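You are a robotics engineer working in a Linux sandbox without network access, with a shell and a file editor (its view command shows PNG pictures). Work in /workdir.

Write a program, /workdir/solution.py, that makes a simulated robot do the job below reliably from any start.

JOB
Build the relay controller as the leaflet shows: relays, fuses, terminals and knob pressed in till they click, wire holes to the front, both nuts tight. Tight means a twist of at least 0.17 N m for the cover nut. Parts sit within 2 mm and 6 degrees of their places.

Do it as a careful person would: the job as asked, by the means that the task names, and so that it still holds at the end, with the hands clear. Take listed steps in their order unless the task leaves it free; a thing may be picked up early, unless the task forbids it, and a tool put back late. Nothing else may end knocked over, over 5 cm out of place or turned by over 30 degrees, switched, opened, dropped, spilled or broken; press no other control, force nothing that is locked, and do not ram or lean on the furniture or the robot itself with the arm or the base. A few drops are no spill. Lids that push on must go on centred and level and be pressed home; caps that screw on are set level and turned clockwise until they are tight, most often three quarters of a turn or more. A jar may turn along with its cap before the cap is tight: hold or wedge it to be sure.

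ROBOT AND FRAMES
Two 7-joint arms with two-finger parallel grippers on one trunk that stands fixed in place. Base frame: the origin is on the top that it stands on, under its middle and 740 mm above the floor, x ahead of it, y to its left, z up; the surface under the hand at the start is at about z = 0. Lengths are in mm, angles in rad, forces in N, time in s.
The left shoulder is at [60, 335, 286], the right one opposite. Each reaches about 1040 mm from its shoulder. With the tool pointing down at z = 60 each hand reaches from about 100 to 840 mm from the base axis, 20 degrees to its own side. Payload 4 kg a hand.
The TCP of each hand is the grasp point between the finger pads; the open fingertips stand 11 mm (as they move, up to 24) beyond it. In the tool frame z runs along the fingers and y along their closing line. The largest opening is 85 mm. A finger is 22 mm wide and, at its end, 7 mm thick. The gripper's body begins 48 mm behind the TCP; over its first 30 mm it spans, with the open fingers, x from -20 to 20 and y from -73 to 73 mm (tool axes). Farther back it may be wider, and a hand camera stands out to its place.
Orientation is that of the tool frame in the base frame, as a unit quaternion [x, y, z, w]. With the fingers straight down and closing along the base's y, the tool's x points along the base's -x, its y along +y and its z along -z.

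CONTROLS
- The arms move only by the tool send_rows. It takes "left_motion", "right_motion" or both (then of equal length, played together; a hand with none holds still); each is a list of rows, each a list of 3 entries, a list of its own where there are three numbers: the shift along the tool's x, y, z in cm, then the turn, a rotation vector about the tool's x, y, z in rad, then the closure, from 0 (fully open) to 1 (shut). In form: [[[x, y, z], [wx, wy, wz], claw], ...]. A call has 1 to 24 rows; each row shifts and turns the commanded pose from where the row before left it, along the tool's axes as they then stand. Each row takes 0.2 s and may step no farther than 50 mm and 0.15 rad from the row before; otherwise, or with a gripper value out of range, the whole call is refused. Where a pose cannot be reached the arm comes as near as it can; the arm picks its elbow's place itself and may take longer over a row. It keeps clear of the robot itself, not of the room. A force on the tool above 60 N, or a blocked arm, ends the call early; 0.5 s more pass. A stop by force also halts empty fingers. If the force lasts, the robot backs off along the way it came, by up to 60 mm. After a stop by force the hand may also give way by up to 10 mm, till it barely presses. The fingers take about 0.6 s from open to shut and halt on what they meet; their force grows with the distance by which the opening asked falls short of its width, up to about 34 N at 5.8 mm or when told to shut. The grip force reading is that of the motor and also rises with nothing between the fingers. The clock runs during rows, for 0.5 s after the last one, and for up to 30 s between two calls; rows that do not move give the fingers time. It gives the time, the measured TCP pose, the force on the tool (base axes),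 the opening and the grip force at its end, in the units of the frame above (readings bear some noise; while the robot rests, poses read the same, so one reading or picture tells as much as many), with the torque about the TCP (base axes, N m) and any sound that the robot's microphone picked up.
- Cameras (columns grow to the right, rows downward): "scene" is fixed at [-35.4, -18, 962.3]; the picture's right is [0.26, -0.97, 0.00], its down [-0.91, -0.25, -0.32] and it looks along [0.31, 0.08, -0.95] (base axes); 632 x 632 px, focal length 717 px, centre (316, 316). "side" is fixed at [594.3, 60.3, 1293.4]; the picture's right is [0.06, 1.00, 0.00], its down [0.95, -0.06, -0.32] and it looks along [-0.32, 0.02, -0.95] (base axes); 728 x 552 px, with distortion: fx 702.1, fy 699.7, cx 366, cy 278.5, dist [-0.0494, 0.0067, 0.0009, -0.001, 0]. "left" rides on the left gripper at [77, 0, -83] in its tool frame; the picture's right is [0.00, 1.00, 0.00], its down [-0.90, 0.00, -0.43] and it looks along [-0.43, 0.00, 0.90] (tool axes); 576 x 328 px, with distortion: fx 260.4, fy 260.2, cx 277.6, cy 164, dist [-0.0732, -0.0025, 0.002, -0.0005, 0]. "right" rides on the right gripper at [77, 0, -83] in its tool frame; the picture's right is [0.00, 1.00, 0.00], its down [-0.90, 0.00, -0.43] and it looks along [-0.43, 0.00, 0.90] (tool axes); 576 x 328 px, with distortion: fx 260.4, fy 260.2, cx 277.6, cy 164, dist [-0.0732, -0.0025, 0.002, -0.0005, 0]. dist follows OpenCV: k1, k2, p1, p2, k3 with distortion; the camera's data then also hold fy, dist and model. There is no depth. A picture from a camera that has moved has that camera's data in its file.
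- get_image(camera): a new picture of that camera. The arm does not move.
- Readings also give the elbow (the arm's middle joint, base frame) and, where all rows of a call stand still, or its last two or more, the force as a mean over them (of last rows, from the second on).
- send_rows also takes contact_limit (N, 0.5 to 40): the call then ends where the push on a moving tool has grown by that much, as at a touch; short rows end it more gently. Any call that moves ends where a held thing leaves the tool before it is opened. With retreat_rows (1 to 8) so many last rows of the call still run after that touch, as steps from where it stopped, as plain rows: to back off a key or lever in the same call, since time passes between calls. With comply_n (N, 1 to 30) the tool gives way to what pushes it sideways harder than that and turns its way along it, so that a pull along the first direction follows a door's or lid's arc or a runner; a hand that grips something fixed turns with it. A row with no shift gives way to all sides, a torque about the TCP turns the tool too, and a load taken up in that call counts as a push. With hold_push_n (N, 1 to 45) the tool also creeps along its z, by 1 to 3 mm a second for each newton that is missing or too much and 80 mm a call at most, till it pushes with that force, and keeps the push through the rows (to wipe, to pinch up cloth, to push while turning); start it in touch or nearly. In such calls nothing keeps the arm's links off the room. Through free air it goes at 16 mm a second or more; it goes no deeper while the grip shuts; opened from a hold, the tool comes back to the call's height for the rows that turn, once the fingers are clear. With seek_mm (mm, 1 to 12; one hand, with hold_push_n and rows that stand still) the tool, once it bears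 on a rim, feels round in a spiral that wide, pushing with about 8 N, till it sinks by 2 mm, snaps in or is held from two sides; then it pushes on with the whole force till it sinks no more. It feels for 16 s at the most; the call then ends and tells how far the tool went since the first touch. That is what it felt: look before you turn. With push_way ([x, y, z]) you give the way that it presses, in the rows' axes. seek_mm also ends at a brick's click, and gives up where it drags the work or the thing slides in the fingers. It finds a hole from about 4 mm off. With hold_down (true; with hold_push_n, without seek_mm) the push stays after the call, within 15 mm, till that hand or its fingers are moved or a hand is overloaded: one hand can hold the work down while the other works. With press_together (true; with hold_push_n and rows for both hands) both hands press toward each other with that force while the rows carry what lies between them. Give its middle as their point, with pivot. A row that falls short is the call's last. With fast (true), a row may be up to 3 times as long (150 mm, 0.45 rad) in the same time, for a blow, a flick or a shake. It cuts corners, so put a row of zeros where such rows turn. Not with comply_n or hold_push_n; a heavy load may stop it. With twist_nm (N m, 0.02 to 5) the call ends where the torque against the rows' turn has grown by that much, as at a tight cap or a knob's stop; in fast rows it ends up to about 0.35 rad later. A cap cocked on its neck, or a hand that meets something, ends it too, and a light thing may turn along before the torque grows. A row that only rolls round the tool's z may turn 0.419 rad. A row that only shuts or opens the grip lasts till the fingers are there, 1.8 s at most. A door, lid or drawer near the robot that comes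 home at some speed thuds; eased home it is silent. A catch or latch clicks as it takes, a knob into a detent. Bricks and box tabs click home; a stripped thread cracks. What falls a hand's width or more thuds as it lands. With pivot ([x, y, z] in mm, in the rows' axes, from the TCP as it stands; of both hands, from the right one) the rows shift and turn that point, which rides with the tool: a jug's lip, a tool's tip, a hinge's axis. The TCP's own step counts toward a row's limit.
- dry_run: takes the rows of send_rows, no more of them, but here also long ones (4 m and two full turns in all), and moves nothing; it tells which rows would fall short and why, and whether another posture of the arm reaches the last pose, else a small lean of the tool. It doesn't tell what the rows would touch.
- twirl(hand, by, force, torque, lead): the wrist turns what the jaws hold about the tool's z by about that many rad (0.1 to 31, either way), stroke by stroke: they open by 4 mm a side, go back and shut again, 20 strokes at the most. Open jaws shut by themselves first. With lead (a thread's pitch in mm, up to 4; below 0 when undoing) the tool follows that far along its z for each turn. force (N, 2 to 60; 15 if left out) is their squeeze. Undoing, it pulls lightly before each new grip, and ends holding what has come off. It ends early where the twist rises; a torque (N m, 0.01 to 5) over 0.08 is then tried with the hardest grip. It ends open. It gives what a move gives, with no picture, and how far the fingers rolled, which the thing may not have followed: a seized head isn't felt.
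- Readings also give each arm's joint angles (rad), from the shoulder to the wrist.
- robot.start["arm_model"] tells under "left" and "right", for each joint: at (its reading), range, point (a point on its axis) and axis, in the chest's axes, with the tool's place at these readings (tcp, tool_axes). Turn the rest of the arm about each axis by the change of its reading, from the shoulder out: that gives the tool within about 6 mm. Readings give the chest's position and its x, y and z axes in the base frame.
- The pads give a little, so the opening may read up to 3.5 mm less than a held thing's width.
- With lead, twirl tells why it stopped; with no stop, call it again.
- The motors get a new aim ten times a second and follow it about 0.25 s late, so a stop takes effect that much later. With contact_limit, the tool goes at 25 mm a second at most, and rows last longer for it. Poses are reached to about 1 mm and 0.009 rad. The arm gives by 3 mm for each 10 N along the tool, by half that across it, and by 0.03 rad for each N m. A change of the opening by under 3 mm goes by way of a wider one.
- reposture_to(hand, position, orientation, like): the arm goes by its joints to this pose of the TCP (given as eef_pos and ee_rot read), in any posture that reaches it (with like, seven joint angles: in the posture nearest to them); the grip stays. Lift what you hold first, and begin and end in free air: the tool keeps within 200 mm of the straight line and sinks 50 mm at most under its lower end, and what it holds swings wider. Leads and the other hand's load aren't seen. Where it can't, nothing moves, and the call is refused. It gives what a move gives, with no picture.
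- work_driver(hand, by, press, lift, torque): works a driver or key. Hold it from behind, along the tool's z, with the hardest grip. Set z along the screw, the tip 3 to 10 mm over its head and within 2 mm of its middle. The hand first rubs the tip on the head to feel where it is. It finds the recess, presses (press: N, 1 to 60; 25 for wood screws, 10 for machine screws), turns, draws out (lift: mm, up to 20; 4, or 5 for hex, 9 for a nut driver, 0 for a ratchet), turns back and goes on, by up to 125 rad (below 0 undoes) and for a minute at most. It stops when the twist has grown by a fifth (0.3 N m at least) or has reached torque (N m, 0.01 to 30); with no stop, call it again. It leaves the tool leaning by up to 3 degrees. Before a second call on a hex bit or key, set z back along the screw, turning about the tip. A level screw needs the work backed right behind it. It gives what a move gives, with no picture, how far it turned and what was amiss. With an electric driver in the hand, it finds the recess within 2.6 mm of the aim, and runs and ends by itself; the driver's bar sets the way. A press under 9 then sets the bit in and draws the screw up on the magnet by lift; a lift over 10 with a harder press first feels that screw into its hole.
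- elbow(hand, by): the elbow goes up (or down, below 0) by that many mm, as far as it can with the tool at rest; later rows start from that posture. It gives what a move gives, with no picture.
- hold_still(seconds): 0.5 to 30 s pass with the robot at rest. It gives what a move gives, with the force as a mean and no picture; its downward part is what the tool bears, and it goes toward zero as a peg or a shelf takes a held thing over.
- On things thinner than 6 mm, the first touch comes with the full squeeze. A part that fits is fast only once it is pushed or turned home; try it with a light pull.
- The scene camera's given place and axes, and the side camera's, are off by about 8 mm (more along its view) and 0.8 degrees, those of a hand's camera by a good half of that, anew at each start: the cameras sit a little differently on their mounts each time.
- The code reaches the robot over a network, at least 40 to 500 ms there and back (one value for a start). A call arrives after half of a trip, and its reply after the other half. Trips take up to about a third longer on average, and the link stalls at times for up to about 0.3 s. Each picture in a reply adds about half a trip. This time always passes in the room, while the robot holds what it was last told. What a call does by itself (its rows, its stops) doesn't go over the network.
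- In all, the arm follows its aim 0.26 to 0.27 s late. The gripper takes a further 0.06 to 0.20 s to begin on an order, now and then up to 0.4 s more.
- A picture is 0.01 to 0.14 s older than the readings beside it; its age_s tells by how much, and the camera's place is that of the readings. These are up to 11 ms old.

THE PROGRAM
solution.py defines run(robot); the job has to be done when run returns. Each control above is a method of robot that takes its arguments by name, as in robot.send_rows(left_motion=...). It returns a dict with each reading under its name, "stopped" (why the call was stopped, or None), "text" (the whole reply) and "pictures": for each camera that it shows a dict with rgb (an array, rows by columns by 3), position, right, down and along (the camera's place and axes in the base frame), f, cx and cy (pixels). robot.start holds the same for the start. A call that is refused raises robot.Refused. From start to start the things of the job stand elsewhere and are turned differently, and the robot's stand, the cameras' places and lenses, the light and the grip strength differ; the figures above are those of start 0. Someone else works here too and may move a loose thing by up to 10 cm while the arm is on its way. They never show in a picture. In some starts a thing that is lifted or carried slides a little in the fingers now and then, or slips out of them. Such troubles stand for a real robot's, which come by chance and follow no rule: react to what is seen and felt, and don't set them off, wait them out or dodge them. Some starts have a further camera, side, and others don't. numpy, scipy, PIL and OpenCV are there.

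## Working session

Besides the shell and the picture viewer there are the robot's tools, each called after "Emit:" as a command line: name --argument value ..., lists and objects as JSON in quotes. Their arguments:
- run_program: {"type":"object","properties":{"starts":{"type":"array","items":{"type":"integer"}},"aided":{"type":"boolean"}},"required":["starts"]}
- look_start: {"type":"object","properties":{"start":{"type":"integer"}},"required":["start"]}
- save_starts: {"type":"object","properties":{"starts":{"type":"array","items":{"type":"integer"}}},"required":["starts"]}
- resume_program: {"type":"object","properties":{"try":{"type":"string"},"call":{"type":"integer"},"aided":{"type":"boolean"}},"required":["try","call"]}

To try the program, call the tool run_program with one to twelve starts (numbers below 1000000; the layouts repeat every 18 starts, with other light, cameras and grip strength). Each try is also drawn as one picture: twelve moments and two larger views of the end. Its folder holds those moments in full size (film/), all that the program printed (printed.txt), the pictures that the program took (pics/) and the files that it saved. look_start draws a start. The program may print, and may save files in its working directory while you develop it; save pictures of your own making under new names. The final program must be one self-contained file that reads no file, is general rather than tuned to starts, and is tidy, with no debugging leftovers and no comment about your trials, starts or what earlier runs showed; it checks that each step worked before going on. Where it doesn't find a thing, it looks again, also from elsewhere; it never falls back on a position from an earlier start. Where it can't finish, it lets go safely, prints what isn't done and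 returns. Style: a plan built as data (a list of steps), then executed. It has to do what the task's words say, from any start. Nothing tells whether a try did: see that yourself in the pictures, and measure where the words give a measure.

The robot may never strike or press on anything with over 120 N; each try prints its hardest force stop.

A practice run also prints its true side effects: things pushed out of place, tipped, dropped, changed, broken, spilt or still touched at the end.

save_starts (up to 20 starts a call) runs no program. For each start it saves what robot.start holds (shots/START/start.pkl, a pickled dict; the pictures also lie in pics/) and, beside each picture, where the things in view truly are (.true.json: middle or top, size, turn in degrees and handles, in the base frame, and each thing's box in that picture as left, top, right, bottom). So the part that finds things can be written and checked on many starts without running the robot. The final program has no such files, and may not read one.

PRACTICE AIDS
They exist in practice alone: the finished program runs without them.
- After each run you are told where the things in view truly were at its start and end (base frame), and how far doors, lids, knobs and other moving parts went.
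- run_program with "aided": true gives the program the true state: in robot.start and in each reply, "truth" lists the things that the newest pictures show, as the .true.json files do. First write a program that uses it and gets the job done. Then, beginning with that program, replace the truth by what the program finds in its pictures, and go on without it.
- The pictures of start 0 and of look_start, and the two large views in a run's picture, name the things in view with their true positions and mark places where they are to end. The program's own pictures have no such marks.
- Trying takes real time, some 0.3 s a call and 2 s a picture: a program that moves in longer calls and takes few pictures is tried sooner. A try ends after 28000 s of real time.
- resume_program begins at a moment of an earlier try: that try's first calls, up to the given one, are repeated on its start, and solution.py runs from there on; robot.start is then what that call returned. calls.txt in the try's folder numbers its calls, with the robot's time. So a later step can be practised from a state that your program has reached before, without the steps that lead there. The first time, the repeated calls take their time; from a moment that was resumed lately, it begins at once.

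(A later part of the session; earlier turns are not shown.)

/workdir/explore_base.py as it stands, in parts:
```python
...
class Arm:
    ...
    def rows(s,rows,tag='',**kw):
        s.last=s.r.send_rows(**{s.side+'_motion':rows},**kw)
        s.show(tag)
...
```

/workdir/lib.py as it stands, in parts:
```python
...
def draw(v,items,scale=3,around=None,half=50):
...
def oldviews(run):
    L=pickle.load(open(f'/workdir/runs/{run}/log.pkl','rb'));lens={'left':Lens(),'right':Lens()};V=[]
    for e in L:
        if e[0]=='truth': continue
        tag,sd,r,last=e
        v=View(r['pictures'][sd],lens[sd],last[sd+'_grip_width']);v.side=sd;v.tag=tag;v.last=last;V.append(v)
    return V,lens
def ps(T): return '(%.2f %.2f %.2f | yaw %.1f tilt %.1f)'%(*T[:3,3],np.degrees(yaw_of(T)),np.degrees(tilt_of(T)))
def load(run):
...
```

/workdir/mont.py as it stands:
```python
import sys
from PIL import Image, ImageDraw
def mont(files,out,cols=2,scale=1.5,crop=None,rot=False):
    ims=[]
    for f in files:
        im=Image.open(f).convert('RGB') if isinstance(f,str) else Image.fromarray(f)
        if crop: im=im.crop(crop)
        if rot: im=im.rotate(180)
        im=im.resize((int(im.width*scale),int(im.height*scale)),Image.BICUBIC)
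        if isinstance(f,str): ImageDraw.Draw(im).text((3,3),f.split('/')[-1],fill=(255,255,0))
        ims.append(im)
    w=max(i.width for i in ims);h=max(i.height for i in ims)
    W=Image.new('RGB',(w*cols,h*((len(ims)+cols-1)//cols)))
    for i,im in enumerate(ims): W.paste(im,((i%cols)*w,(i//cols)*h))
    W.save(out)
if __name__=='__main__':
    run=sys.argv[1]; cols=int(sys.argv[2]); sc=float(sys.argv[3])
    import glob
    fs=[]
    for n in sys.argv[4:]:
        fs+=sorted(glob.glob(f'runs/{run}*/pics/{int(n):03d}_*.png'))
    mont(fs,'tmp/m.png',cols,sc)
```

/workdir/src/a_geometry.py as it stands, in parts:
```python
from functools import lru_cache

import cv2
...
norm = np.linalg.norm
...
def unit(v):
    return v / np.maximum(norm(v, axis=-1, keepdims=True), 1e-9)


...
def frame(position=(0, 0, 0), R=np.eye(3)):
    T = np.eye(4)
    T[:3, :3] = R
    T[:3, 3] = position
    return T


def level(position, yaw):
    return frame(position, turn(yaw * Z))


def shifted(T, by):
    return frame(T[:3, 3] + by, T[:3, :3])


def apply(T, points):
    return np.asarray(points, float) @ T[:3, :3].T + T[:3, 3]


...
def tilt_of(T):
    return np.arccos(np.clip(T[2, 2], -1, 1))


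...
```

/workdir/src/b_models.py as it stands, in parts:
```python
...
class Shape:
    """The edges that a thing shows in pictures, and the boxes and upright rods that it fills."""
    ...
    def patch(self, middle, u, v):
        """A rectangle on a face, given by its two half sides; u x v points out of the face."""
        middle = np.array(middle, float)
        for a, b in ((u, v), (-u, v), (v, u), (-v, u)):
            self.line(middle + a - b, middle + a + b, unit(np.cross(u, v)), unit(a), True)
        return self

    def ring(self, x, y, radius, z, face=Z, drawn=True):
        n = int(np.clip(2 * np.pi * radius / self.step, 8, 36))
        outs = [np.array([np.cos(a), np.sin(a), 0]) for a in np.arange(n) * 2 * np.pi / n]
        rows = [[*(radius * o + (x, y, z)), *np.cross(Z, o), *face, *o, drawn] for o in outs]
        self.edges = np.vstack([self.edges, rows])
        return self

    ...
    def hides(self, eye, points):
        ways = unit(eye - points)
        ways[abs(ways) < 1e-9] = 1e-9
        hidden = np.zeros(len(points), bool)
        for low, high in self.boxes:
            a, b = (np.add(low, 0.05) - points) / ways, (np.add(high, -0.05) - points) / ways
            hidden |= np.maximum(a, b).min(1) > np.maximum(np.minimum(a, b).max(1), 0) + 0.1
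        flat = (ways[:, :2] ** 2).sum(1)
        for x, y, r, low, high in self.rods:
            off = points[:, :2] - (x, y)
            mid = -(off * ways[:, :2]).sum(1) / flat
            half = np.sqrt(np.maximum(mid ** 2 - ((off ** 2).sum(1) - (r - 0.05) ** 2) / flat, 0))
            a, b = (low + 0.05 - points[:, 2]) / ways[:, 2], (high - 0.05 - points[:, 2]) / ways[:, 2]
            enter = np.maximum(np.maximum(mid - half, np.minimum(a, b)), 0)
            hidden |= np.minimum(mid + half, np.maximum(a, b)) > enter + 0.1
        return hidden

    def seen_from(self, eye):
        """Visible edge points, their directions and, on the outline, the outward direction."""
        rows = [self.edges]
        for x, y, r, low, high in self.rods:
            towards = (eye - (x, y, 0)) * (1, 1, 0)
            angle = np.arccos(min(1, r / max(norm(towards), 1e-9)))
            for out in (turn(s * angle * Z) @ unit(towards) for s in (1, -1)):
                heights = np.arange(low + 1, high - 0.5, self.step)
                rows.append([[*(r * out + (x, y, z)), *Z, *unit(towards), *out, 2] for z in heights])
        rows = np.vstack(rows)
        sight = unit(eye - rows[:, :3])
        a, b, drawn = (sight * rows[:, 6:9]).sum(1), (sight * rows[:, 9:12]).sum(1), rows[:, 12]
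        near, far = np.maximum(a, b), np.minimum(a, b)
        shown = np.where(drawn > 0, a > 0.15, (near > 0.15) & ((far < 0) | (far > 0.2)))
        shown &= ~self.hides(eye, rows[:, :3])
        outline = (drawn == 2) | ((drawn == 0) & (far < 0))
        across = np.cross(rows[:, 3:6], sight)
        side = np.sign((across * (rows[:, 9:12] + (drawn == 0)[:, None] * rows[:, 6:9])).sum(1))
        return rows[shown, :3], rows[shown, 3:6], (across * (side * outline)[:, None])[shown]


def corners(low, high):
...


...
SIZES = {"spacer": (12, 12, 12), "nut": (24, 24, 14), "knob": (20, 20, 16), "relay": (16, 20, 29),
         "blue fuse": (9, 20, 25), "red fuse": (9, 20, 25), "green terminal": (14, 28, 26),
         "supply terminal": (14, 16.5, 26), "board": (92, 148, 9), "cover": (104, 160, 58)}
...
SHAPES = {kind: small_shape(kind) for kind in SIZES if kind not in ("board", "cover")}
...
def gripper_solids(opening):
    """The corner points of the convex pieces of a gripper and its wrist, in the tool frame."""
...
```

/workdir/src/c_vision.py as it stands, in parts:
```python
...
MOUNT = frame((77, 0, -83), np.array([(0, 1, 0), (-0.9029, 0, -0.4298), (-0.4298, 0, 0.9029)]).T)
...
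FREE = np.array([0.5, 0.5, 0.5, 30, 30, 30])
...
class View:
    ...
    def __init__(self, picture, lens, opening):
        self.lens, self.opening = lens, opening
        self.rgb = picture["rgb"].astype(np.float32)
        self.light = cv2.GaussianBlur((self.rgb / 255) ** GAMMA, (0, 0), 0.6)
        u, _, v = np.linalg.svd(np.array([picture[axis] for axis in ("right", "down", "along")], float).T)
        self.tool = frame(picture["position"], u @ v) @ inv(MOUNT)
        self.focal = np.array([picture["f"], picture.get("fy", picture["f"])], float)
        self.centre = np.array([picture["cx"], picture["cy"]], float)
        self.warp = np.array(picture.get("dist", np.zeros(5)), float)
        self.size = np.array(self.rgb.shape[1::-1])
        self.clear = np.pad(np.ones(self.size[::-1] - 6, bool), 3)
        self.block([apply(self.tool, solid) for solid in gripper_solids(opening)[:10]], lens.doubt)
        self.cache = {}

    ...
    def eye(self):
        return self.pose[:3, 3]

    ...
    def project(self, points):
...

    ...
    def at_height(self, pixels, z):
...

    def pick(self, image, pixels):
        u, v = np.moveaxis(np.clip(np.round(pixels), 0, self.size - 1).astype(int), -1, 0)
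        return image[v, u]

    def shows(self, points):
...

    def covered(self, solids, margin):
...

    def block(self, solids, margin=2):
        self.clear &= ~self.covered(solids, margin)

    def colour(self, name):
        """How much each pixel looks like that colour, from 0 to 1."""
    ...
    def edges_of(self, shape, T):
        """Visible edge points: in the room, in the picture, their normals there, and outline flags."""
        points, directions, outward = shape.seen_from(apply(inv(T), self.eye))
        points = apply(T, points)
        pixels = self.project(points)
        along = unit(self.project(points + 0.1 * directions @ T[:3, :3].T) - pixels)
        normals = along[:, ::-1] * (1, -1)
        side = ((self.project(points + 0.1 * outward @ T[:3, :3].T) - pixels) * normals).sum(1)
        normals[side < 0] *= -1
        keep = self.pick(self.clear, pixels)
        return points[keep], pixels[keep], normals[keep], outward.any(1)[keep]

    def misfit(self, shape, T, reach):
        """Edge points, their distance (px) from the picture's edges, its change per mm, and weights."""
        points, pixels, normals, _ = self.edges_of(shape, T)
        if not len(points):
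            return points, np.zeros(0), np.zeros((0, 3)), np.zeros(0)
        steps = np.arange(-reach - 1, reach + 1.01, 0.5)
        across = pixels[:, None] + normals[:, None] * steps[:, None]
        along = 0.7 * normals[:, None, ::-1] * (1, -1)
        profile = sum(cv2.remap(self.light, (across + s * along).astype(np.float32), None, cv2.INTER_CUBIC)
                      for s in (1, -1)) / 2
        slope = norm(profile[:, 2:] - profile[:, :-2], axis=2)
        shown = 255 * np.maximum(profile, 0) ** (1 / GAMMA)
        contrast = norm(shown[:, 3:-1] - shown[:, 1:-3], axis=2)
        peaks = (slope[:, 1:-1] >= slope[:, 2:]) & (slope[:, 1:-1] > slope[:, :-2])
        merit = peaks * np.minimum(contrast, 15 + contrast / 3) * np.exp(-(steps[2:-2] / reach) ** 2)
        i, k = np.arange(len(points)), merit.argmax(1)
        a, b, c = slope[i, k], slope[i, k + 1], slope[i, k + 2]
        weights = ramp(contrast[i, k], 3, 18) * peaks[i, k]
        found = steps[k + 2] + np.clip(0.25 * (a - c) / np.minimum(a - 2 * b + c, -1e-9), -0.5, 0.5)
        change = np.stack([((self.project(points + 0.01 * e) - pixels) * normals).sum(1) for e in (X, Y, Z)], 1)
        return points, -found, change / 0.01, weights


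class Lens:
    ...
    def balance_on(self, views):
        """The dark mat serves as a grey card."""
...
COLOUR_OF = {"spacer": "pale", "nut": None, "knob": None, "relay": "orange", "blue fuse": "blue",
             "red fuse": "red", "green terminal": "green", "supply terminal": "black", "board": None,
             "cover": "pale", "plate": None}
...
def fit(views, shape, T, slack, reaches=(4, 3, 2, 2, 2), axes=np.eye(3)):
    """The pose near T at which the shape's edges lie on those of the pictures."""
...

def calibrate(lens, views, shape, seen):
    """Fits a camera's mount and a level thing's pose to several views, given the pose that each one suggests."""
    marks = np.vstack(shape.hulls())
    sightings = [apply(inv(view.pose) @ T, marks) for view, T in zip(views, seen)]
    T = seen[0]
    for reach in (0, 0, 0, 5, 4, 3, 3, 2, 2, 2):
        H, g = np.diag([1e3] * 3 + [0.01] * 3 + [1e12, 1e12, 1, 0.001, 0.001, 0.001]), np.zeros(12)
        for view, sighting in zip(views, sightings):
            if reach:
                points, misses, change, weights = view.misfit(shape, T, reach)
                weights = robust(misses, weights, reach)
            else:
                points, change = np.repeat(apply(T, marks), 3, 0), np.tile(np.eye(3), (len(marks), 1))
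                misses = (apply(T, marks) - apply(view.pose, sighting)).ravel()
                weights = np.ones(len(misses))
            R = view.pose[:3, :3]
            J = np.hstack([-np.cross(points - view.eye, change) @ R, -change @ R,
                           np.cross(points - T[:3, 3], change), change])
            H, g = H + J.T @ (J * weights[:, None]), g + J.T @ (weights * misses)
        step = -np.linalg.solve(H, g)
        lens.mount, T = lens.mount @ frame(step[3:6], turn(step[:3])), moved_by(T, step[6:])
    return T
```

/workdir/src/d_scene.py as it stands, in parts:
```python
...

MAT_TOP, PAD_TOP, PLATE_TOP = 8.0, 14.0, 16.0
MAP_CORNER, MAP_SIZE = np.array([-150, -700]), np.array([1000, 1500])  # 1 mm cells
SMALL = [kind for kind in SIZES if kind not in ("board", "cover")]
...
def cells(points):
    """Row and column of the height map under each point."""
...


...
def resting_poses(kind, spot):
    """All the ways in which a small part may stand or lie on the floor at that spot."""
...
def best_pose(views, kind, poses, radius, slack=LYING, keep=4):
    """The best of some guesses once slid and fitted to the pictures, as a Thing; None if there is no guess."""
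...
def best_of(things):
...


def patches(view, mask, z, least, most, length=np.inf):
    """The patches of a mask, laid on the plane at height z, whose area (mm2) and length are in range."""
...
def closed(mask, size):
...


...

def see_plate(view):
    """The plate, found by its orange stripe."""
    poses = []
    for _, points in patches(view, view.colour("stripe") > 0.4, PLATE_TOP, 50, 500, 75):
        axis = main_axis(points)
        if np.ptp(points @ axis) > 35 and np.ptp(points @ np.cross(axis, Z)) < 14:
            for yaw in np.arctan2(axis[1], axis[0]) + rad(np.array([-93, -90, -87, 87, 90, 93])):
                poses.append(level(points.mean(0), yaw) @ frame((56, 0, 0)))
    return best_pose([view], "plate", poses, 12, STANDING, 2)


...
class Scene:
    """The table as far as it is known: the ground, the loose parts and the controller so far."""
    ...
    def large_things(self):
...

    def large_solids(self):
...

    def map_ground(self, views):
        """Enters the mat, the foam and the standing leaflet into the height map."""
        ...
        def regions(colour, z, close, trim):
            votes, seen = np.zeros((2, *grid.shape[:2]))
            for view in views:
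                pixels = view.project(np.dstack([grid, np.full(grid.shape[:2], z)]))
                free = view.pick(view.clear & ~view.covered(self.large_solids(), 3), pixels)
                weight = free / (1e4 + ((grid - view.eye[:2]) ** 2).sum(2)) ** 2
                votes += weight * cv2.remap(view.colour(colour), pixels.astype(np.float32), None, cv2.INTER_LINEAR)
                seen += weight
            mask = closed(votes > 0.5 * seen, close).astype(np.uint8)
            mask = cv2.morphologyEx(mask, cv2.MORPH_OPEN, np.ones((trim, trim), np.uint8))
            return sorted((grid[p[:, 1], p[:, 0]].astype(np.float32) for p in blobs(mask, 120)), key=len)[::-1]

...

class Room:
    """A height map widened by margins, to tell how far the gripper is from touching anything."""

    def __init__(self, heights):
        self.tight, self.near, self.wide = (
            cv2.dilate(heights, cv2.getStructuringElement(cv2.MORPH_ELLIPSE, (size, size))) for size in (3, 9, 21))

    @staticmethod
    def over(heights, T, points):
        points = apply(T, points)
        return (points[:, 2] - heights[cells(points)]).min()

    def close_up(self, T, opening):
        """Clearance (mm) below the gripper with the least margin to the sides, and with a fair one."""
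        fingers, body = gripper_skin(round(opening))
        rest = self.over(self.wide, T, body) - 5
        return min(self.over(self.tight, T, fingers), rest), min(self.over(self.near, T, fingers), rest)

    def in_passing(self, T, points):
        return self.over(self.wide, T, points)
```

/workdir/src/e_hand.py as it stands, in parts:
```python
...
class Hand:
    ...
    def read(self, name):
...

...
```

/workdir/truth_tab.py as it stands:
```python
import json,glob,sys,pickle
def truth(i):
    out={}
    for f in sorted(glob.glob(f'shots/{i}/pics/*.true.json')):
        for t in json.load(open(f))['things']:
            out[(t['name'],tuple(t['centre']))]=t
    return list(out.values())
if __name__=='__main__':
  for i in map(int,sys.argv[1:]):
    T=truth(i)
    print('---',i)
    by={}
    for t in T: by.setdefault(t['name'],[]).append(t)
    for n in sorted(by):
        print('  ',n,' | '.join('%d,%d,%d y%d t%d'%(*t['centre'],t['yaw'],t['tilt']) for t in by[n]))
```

```bash
cd /workdir && python3 - <<'EOF'
p='src/a_geometry.py';s=open(p).read()
s=s.replace("from functools import lru_cache\n","import copy\nfrom functools import lru_cache\n")
open(p,'w').write(s)
p='src/c_vision.py';s=open(p).read()
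s=s.replace('''def calibrate(lens, views, shape, seen):
    """Fits a camera's mount and a level thing's pose to several views, given the pose that each one suggests."""''','''def calibrate(lens, views, shape, seen, height):
    """Fits a camera's mount and the pose of a level thing at a known height to what several views suggest."""''')
s=s.replace("    T = seen[0]\n","    T = shifted(seen[0], (height - seen[0][2, 3]) * Z)\n").replace("[1e12, 1e12, 1, 0.001, 0.001, 0.001]","[1e12, 1e12, 1, 0.001, 0.001, 1e9]")
s=s.replace('''        self.clear = np.pad(np.ones(self.size[::-1] - 6, bool), 3)
        self.block([apply(self.tool, solid) for solid in gripper_solids(opening)[:10]], lens.doubt)
''','''        fingers = [apply(shifted(self.tool, lens.offset), solid) for solid in gripper_solids(opening)[:10]]
        self.clear = np.pad(np.ones(self.size[::-1] - 6, bool), 3) & ~self.covered(fingers, lens.doubt)
''')
s=s.replace('''    def block(self, solids, margin=2):
        self.clear &= ~self.covered(solids, margin)
''','''    def without(self, solids, margin=2):
        """The same picture with these solids masked out."""
        view = copy.copy(self)
        view.clear = self.clear & ~self.covered(solids, margin)
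        return view
''')
open(p,'w').write(s)
p='src/d_scene.py';s=open(p).read()
s=s.replace("8.0, 14.0, 16.0","8.0, 14.0, 15.8")
s=s.replace('''def see_plate(view):
    """The plate, found by its orange stripe."""
    poses = []
''','''def see_plate(view, guesses=()):
    """The plate, found by its orange stripe or near a guess."""
    poses = list(guesses)
''')
s=s.replace("free = view.pick(view.clear & ~view.covered(self.large_solids(), 3), pixels)","free = view.pick(view.without(self.large_solids(), 3).clear, pixels)")
s=s.replace('''

class Room:''','''
    def sight(self, views, kinds, near=None, radius=np.inf):
        """The small parts of these kinds that the pictures agree on, best first."""
        floor = self.heights(self.large_things())
        views = [view.without(self.large_solids()[1:], 1) for view in views]
        found = []
        for kind in kinds:
            spots = [landing(view, pixel, floor, kind) for view in views for pixel in clues(view, kind)]
            spots = [spot for spot in spots if spot is not None and (near is None or norm((spot - near)[:2]) < radius)]
            while spots:
                spot = np.mean([other for other in spots if norm(other - spots[0]) < 12], 0)
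                spots = [other for other in spots[1:] if norm(other - spot) > 9]
                witnesses = sorted((view for view in views if view.shows(spot + corners((-9, -9, 0), (9, 9, 15))).mean() > 0.7),
                                   key=lambda view: norm(view.eye - spot))[:3]
                levels = np.unique(np.round(floor[cells(spot + np.array([(0, 0, 0), 7 * X, -7 * X, 7 * Y, -7 * Y]))]))
                if witnesses:
                    found.append(best_pose(witnesses, kind, [
                        T for z in levels[levels < spot[2] + 9][-2:] for T in resting_poses(kind, np.r_[spot[:2], z])], 8))
        kept = []
        for thing in sorted(filter(None, found), key=lambda thing: -thing.score):
            if not any(overlap(thing, other) for other in kept):
                kept.append(thing)
        return kept


def clues(view, kind):
    """Pixels at which a small part of this kind may be."""
    dx, dy, dz = SIZES[kind]
    if kind == "nut":
        value = view.rgb.max(2).astype(np.uint8)
        stands_out = abs(value.astype(int) - cv2.medianBlur(value, 61)) > 20
        masks = [stands_out & (view.colour("pale") > 0.3), view.colour("pale") > 0.5]
    else:
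        masks = [view.colour(colour) > 0.5 for colour in (("red", "black") if kind == "knob" else (COLOUR_OF[kind],))]
    return [pixel for mask in masks
            for pixel, _ in patches(view, closed(mask, 3), 20, 0.3 * dx * dy, 2.8 * dy * dz, 1.7 * norm(SIZES[kind]))]


def landing(view, pixel, floor, kind):
    """The spot of floor under a part that is seen at this pixel."""
    heights = np.arange(75.0, -1, -1)
    line = view.at_height(np.tile(pixel, (len(heights), 1)), heights[:, None] + 0.55 * SIZES[kind][2])
    under = floor[cells(line)]
    i = np.argmax(under >= heights)
    if i > 0 and under[i] < 17 and 70 < line[i, 0] < 700 and abs(line[i, 1]) < 600:
        return np.r_[line[i, :2], under[i]]
    return None


def overlap(a, b):
    return norm((a.middle - b.middle)[:2]) < (min(SIZES[a.kind]) + min(SIZES[b.kind])) / 2


class Room:''')
open(p,'w').write(s)
EOF
cat > t.py <<'EOF'
from lib import *
import time
NAME={'plug-in relay':'relay','cover nut':'nut'}
ims=[]
for run in sys.argv[1:]:
    V=load(run);s=int(run.split('start')[1])
    W=[V[i] for i in range(20)];S=Scene()
    for sd,idx in(('right',range(8,14)),('left',range(14,20))):
        C=[V[i] for i in idx];lens=C[0].lens;lens.mount=MOUNT
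        seen=[see_plate(v) for v in C]
        S.plate=calibrate(lens,[v for v,x in zip(C,seen) if x],SHAPES['plate'],[x.pose for x in seen if x],PLATE_TOP)
    t=time.time()
    S.things=[best_of(map(see_cover,W[:8])),best_of(map(see_board,W[:8]))]
    t1=time.time();S.map_ground(W[:8]);t2=time.time()
    T=[(NAME.get(x['name'],x['name']),np.array(x['centre'],float),x) for x in truth(s%18) if 'controller' not in x['name']]
    F=S.sight(W[:8],SMALL)
    print('---',s,'%.1f %.1f %.1f'%(t1-t,t2-t1,time.time()-t2),[ps(x.pose) for x in S.things])
    hit=set()
    for f in F:
        d=[(norm((f.middle-c)[:2]),j) for j,(n,c,x) in enumerate(T) if n==f.kind]
        if d and min(d)[0]<12: hit.add(min(d)[1]);print('  ok %s %.2f d%.1f t%d/%d'%(f.kind,f.score,min(d)[0],np.degrees(tilt_of(f.pose)),T[min(d)[1]][2]['tilt']),end=';')
        else: print('\n  ?? %s %.2f %s t%d'%(f.kind,f.score,np.round(f.middle),np.degrees(tilt_of(f.pose))))
    print('\nMISSED',[(n,c) for j,(n,c,x) in enumerate(T) if j not in hit])
    S.things+=F
    H=S.heights()[200:900,200:1400][::-1,::-1]
    ims.append(cv2.applyColorMap(np.clip(np.sqrt(H)*25,0,255).astype(np.uint8),cv2.COLORMAP_TURBO))
mont(ims,'tmp/m.png',2,0.6)
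EOF
python3 t.py 012_start36 012_start40
```

```text
Traceback (most recent call last):
  File "/workdir/t.py", line 7, in <module>
    W=[V[i] for i in range(20)];S=Scene()
       ~^^^
  File "/workdir/lib.py", line 31, in __missing__
    v=View(dict(rgb=cv2.imdecode(p['rgb'],1),position=C[:3,3],right=C[:3,0],down=C[:3,1],along=C[:3,2],f=p['focal'][0],fy=p['focal'][1],cx=p['centre'][0],cy=p['centre'][1],dist=p['warp']),lens[p['side']],p['opening'])
  File "/workdir/src/c_vision.py", line 36, in __init__
    self.clear = np.pad(np.ones(self.size[::-1] - 6, bool), 3) & ~self.covered(fingers, lens.doubt)
                                                                  ~~~~~~~~~~~~^^^^^^^^^^^^^^^^^^^^^
  File "/workdir/src/c_vision.py", line 78, in covered
    mask = filled(self.clear.shape, [self.project(solid) for solid in solids])
                  ^^^^^^^^^^
AttributeError: 'View' object has no attribute 'clear'
```

```bash
cd /workdir && sed -i 's/mask = filled(self.clear.shape,/mask = filled(self.size[::-1],/' src/c_vision.py && python3 t.py 012_start36 012_start40
```

```text
--- 36 6.1 6.2 49.9 ['(395.39 285.39 6.62 | yaw -0.1 tilt 0.0)', '(222.37 265.33 13.75 | yaw 149.5 tilt 9.3)']
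  ok red fuse 0.83 d0.3 t0/0;  ok spacer 0.81 d0.4 t89/90;  ok relay 0.80 d0.6 t0/0;  ok relay 0.79 d0.1 t0/0;  ok green terminal 0.75 d0.7 t179/0;  ok spacer 0.75 d0.7 t0/0;  ok spacer 0.74 d0.2 t0/0;  ok green terminal 0.73 d0.4 t180/0;  ok spacer 0.73 d0.6 t0/0;  ok nut 0.71 d0.8 t0/0;  ok nut 0.70 d0.6 t0/0;  ok relay 0.67 d0.6 t0/0;  ok supply terminal 0.66 d0.6 t180/0;  ok blue fuse 0.65 d0.5 t0/0;
  ?? knob 0.57 [ 350. -205.   22.] t0

MISSED []
--- 40 4.6 5.5 78.0 ['(400.64 377.25 10.05 | yaw -146.6 tilt 0.0)', '(235.52 335.68 15.85 | yaw 12.4 tilt 6.0)']
  ok relay 0.79 d0.8 t0/0;  ok spacer 0.76 d0.7 t0/0;  ok red fuse 0.74 d0.5 t0/0;  ok relay 0.72 d1.1 t180/0;  ok relay 0.71 d0.3 t0/0;  ok spacer 0.67 d0.9 t0/0;  ok spacer 0.64 d0.9 t0/0;  ok green terminal 0.63 d1.0 t180/0;  ok green terminal 0.62 d1.7 t89/90;  ok nut 0.62 d0.9 t0/0;  ok blue fuse 0.60 d0.9 t0/0;  ok nut 0.59 d0.7 t0/0;  ok supply terminal 0.59 d0.1 t179/0;
  ?? knob 0.55 [ 351. -205.   22.] t0
  ok spacer 0.49 d0.8 t89/0;
MISSED []
```

```bash
cd /workdir && python3 -m cProfile -s cumtime t.py 012_start36 | head -60 | cut -c1-150
```

```text
--- 36 7.1 7.4 59.6 ['(395.39 285.39 6.62 | yaw -0.1 tilt 0.0)', '(222.37 265.33 13.75 | yaw 149.5 tilt 9.3)']
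  ok red fuse 0.83 d0.3 t0/0;  ok spacer 0.81 d0.4 t89/90;  ok relay 0.80 d0.6 t0/0;  ok relay 0.79 d0.1 t0/0;  ok green terminal 0.75 d0.7 t179/0;  o
  ?? knob 0.57 [ 350. -205.   22.] t0

MISSED []
         12452681 function calls (12435593 primitive calls) in 83.337 seconds

   Ordered by: cumulative time

   ncalls  tottime  percall  cumtime  percall filename:lineno(function)
    410/1    0.008    0.000   83.339   83.339 {built-in method builtins.exec}
        1    0.004    0.004   83.339   83.339 t.py:1(<module>)
      103    0.038    0.000   65.432    0.635 d_scene.py:66(best_pose)
        1    0.023    0.023   59.626   59.626 d_scene.py:192(sight)
    24573    3.360    0.000   47.979    0.002 c_vision.py:110(edges_of)
      854    2.984    0.003   47.821    0.056 c_vision.py:227(match)
    24573    7.305    0.000   24.572    0.001 b_models.py:93(seen_from)
    92151    5.324    0.000   18.770    0.000 c_vision.py:55(project)
     4172    1.771    0.000   17.522    0.004 c_vision.py:122(misfit)
      376    0.288    0.001   13.927    0.037 c_vision.py:204(fit)
   125143   10.382    0.000   13.183    0.000 c_vision.py:47(distort)
        1    0.002    0.002    7.443    7.443 d_scene.py:154(map_ground)
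        3    0.550    0.183    7.323    2.441 d_scene.py:158(regions)
14784/14055    0.021    0.000    7.083    0.001 {built-in method builtins.max}
   113/94    0.001    0.000    7.063    0.075 d_scene.py:76(best_of)
  232/185    0.001    0.000    7.062    0.038 d_scene.py:77(<genexpr>)
   556883    7.048    0.000    7.048    0.000 {method 'reduce' of 'numpy.ufunc' objects}
   268823    2.256    0.000    6.948    0.000 a_geometry.py:21(unit)
    24573    2.893    0.000    5.953    0.000 b_models.py:76(hides)
       12    0.004    0.000    5.564    0.464 d_scene.py:99(see_plate)
   294321    2.674    0.000    5.459    0.000 _linalg.py:2623(norm)
     2212    2.711    0.001    5.378    0.002 c_vision.py:96(evidence)
    29797    1.395    0.000    4.406    0.000 numeric.py:1556(cross)
        8    0.003    0.000    4.358    0.545 d_scene.py:123(see_board)
       11    0.008    0.001    4.151    0.377 d_scene.py:128(<genexpr>)
    25245    1.135    0.000    3.941    0.000 c_vision.py:70(pick)
      108    0.054    0.000    3.741    0.035 d_scene.py:80(patches)
   131973    0.884    0.000    3.676    0.000 c_vision.py:39(pose)
      376    0.025    0.000    3.644    0.010 c_vision.py:220(support)
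   114658    1.033    0.000    3.623    0.000 numeric.py:1482(moveaxis)
   178759    0.313    0.000    3.364    0.000 {method 'sum' of 'numpy.ndarray' objects}
     4124    0.108    0.000    3.311    0.001 c_vision.py:66(at_height)
   178759    0.162    0.000    3.051    0.000 _methods.py:49(_sum)
     4124    0.450    0.000    3.039    0.001 c_vision.py:60(ray)
       57    0.007    0.000    2.995    0.053 __init__.py:1(<module>)
   139525    0.704    0.000    2.900    0.000 a_geometry.py:44(shifted)
   133737    2.557    0.000    2.836    0.000 shape_base.py:380(stack)
        8    0.006    0.001    2.703    0.338 d_scene.py:110(see_cover)
       64    0.016    0.000    2.643    0.041 d_scene.py:216(clues)
   160538    0.849    0.000    2.390    0.000 a_geometry.py:33(frame)
   135972    0.263    0.000    2.177    0.000 fromnumeric.py:51(_wrapfunc)
   235001    1.472    0.000    2.149    0.000 numeric.py:1420(normalize_axis_tuple)
    24605    0.987    0.000    1.804    0.000 _linalg.py:557(inv)
        2    0.000    0.000    1.723    0.861 d_scene.py:143(heights)
    63452    0.267    0.000    1.685    0.000 fromnumeric.py:2241(clip)
     4168    0.118    0.000    1.598    0.000 {built-in method builtins.sum}
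       11    0.000    0.000    1.580    0.144 b_models.py:209(shape_skin)
       11    0.094    0.009    1.577    0.143 a_geometry.py:86(skin)
   163528    1.150    0.000    1.565    0.000 _twodim_base_impl.py:176(eye)
    12504    0.311    0.000    1.480    0.000 c_vision.py:130(<genexpr>)
```

View /workdir/tmp/m.png

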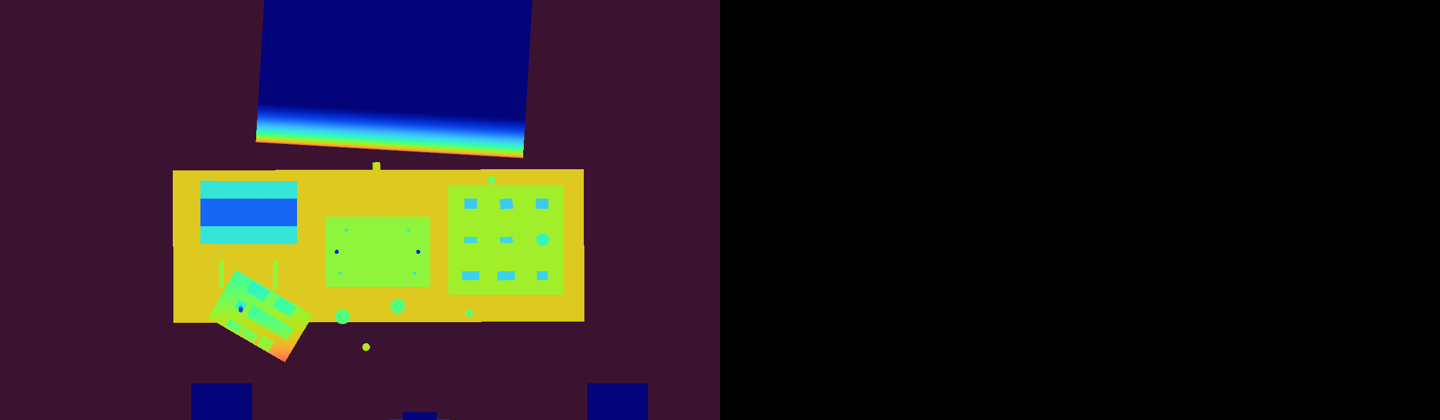

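```bash
cd /workdir && python3 - <<'EOF'
p='src/a_geometry.py';s=open(p).read()
s=s.replace("return v / np.maximum(norm(v, axis=-1, keepdims=True), 1e-9)","return v / np.sqrt((v * v).sum(-1, keepdims=True) + 1e-18)")
s=s.replace("    return frame(T[:3, 3] + by, T[:3, :3])","    T = T.copy()\n    T[:3, 3] += by\n    return T")
open(p,'w').write(s)
p='src/b_models.py';s=open(p).read()
s=s.replace("self.line(middle + a - b, middle + a + b, unit(np.cross(u, v)), unit(a), True)","self.line(middle + a - b, middle + a + b, unit(np.cross(u, v)), unit(a), True)")
a=s.index("        for x, y, r, low, high in self.rods:\n            towards");b=s.index("        rows = np.vstack(rows)")
s=s[:a]+'''        for x, y, r, low, high in self.rods:
            towards = np.arctan2(eye[1] - y, eye[0] - x)
            angle = np.arccos(r / max(np.hypot(eye[0] - x, eye[1] - y), r))
            heights = np.arange(low + 1, high - 0.5, self.step)
            for c, s in ((np.cos(a), np.sin(a)) for a in (towards + angle, towards - angle)):
                row = [x + r * c, y + r * s, 0, 0, 0, 1, np.cos(towards), np.sin(towards), 0, c, s, 0, 2]
                rows.append(row + np.outer(heights, np.arange(13) == 2))
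'''+s[b:]
open(p,'w').write(s)
p='src/c_vision.py';s=open(p).read()
s=s.replace('''        pixels = self.project(points)
        along = unit(self.project(points + 0.1 * directions @ T[:3, :3].T) - pixels)
        normals = along[:, ::-1] * (1, -1)
        side = ((self.project(points + 0.1 * outward @ T[:3, :3].T) - pixels) * normals).sum(1)
        normals[side < 0] *= -1
''','''        pixels, ahead, beside = self.project(points + np.array([0 * outward, directions, outward]) @ T[:3, :3].T / 10)
        normals = unit(ahead - pixels)[:, ::-1] * (1, -1)
        normals[((beside - pixels) * normals).sum(1) < 0] *= -1
''')
s=s.replace('''        change = np.stack([((self.project(points + 0.01 * e) - pixels) * normals).sum(1) for e in (X, Y, Z)], 1)
''','''        change = ((self.project(points + 0.01 * np.eye(3)[:, None]) - pixels) * normals).sum(2).T
''')
s=s.replace('''        u, v = np.moveaxis(np.clip(np.round(pixels), 0, self.size - 1).astype(int), -1, 0)
        return image[v, u]''','''        index = np.minimum(np.maximum(pixels + 0.5, 0), self.size - 1).astype(int)
        return image[index[..., 1], index[..., 0]]''')
open(p,'w').write(s)
EOF
cat > t2.py <<'EOF'
from lib import *
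V,lens=oldviews('004_start15')
print([(i,v.side,v.tag) for i,v in enumerate(V)][20:52:3])
sd=V[40].side
C=[v for v in V[23:30]];print(C[0].side,sd)
lens[sd].balance_on([v for v in V if v.side==sd][:6]);
for v in V: v.lens.offset=np.array(v.last[v.side+'_eef_pos'])-v.tool[:3,3]
C=[v for v in V if v.side==sd]
seen=[see_plate(v) for v in C];print([x and round(x.score,2) for x in seen])
T=calibrate(lens[sd],[v for v,x in zip(C,seen) if x and x.score>.6],SHAPES['plate'],[x.pose for x in seen if x and x.score>.6],PLATE_TOP);print(ps(T))
W=V[40:46];ims=[]
for kind,p in (('green terminal',(290,-185)),('supply terminal',(290,-305)),('relay',(410,-185)),('red fuse',(350,-185)),('knob',(333,-310))):
    th=best_pose(W,kind,[level((*p,14),0)],14);print(kind,th and (th.score,ps(th.pose)))
    if th:
        print('  free',ps(fit(W,th.shape,th.pose,FREE)))
        ims+=[draw(v,[(kind,th.pose)],5,th.middle,27) for v in W]
mont(ims,'tmp/m.png',6,1)
EOF
python3 t2.py
```

```text
[(20, 'right', 'grip'), (23, 'right', 'plate'), (26, 'right', 'plate'), (29, 'right', 'plate'), (32, 'right', 'board'), (35, 'right', 'board'), (38, 'right', 'board'), (41, 'right', 'pad'), (44, 'right', 'pad'), (47, 'left', 'cover'), (50, 'left', 'cover')]
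right right
[np.float64(0.75), np.float64(0.75), np.float64(0.76), np.float64(0.76), np.float64(0.76), np.float64(0.76), np.float64(0.76), np.float64(0.76), np.float64(0.77), np.float64(0.76), np.float64(0.77), np.float64(0.76), np.float64(0.77), np.float64(0.76), np.float64(0.77), np.float64(0.77), np.float64(0.77), np.float64(0.78), np.float64(0.77), np.float64(0.77), np.float64(0.77), np.float64(0.77), np.float64(0.76), np.float64(0.78), np.float64(0.78), np.float64(0.78), np.float64(0.71), np.float64(0.74), np.float64(0.69), np.float64(0.74), np.float64(0.79), None, None, None, np.float64(0.77), np.float64(0.71), None, None, None, np.float64(0.71), np.float64(0.79), np.float64(0.83), None, None, None, None]
(329.76 -29.71 15.80 | yaw -0.0 tilt 0.0)
green terminal (np.float64(0.6949871584635788), '(289.85 -184.82 14.00 | yaw -0.3 tilt 0.0)')
  free (289.41 -184.92 14.43 | yaw -0.1 tilt 1.3)
supply terminal (np.float64(0.5901884018186959), '(289.93 -304.77 14.00 | yaw 0.0 tilt 0.0)')
  free (289.62 -304.99 14.39 | yaw -0.4 tilt 1.7)
relay (np.float64(0.6348322273299896), '(409.89 -184.62 14.00 | yaw 0.2 tilt 0.0)')
  free (410.16 -184.83 14.34 | yaw 0.2 tilt 1.3)
red fuse (np.float64(0.6765871140365189), '(349.82 -184.87 14.00 | yaw -0.5 tilt 0.0)')
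  free (349.78 -184.74 14.65 | yaw -0.1 tilt 0.3)
knob (np.float64(0.5271089824467179), '(335.93 -298.55 14.00 | yaw 0.1 tilt 0.0)')
  free (335.65 -297.10 14.88 | yaw 0.1 tilt 7.2)
```

View /workdir/tmp/m.png

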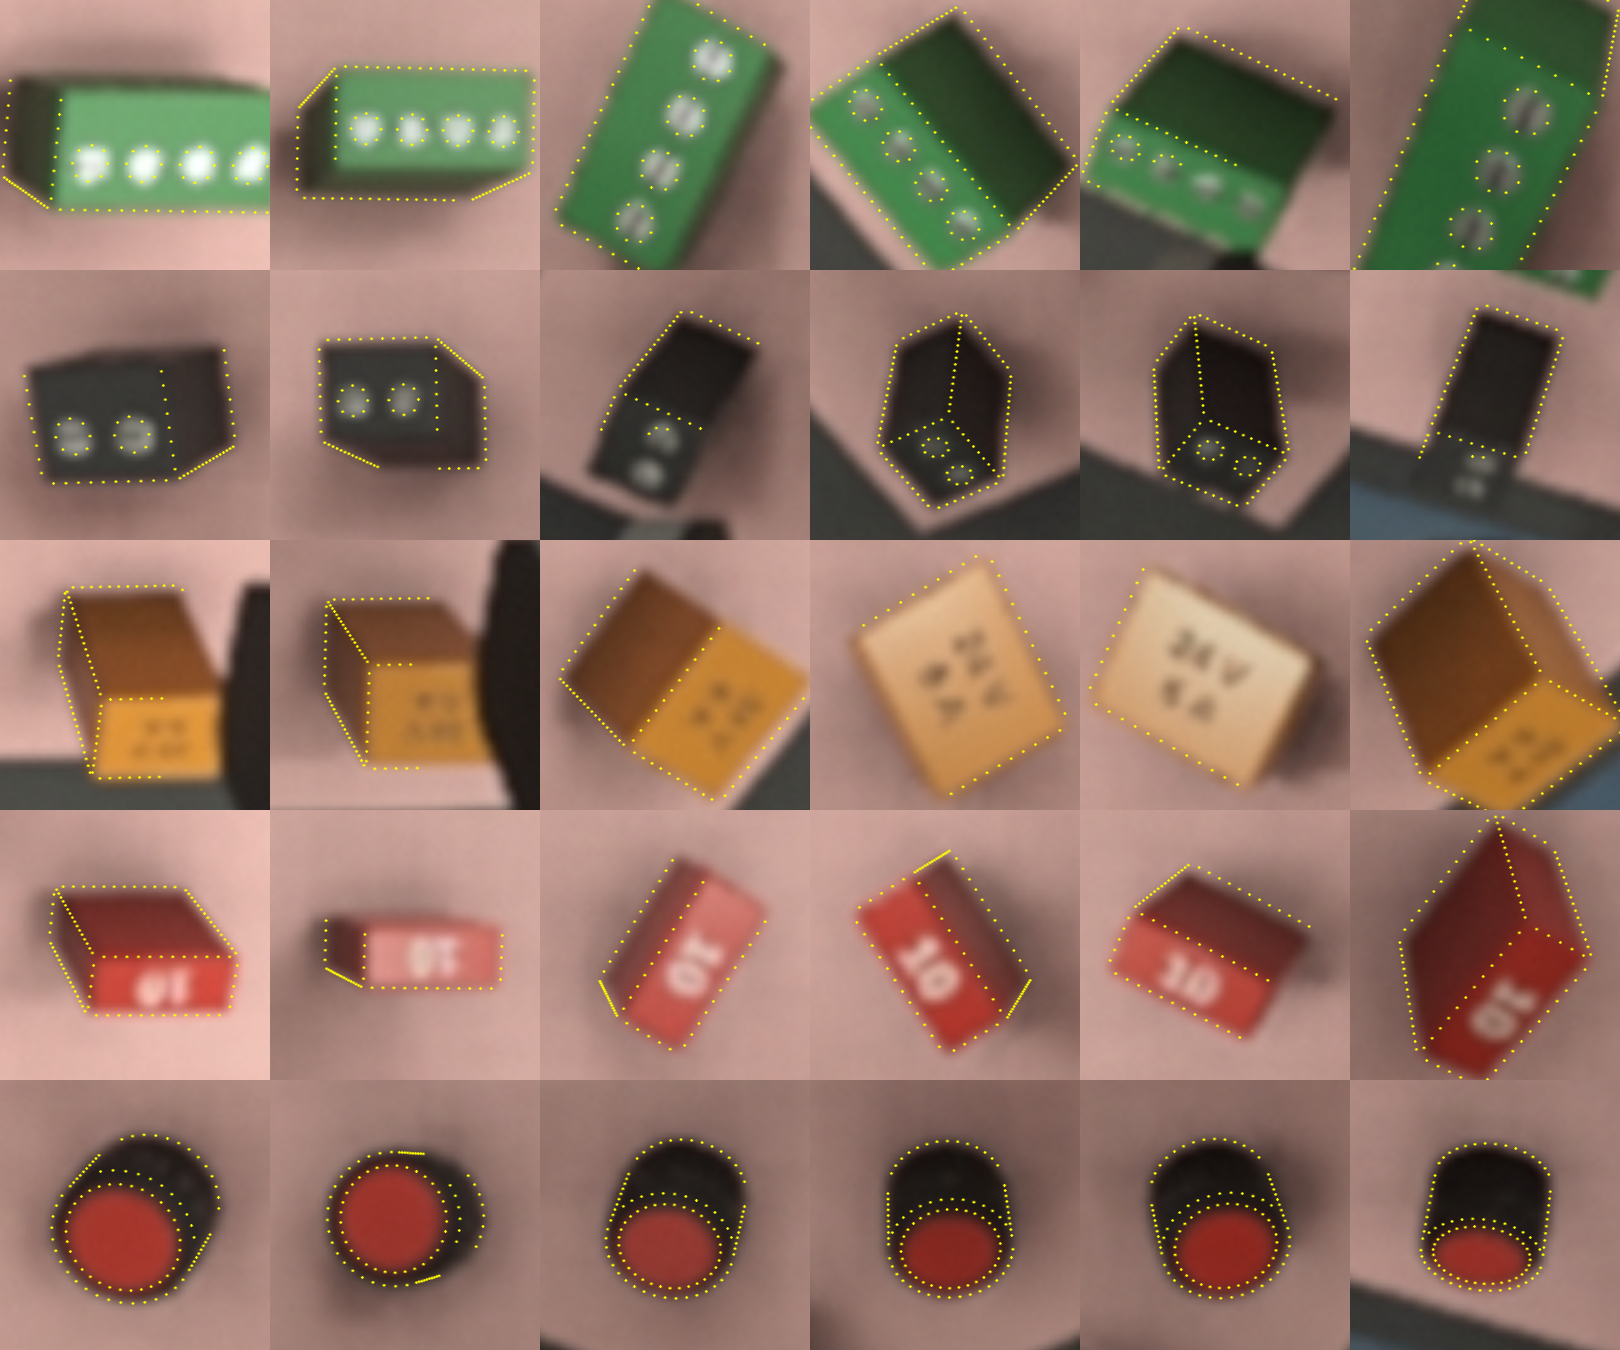

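```bash
cd /workdir && cat >> t2.py <<'EOF'
from scipy.optimize import minimize
def mk(q): return Shape().ring(0,0,q[0],q[1],Z,False).ring(0,0,q[2],0,-Z,False).ring(0,0,q[3],q[4])
def full(q):
    s=mk(q);s.rods.append([0,0,min(q[0],q[2])-.3,0,min(q[1],q[4])-.1]);return s
def cost(q):
    T=level((q[5],q[6],14),0);c=0;n=0
    for v in W:
        p,m,_,w=v.misfit(full(q),T,2.5);c+=(w/(1+(m/.6)**2)).sum()
    return -c
r=minimize(cost,[9.6,16,10,7.6,16.5,335.9,-298.5],method='Powell',options=dict(xtol=.02,ftol=1e-3),bounds=[(8,11),(13,19),(9,11),(6,9),(14,19),(334,338),(-300,-297)]);print(r.x,r.fun)
T=level((*r.x[5:],14),0)
def bright(v):
    v=copy.copy(v);v.rgb=255*(v.rgb/255)**.5;return v
P=pickle.load(open('runs/011_start0/pics.pkl','rb'))
mont([draw(bright(v),[(full(r.x),T)],6,(*r.x[5:],22),22) for v in W]+[np.clip(255*(cv2.resize(p[2]['rgb'][100:300,180:380],(264,264),interpolation=cv2.INTER_CUBIC)/255)**.5,0,255).astype(np.uint8) for p in P[-6:]],'tmp/m.png',6,1)
EOF
python3 t2.py | tail -1
```

```text
[  10.51   15.77   10.44    7.01   17.01  335.76 -298.49] -349.1777001559127
```

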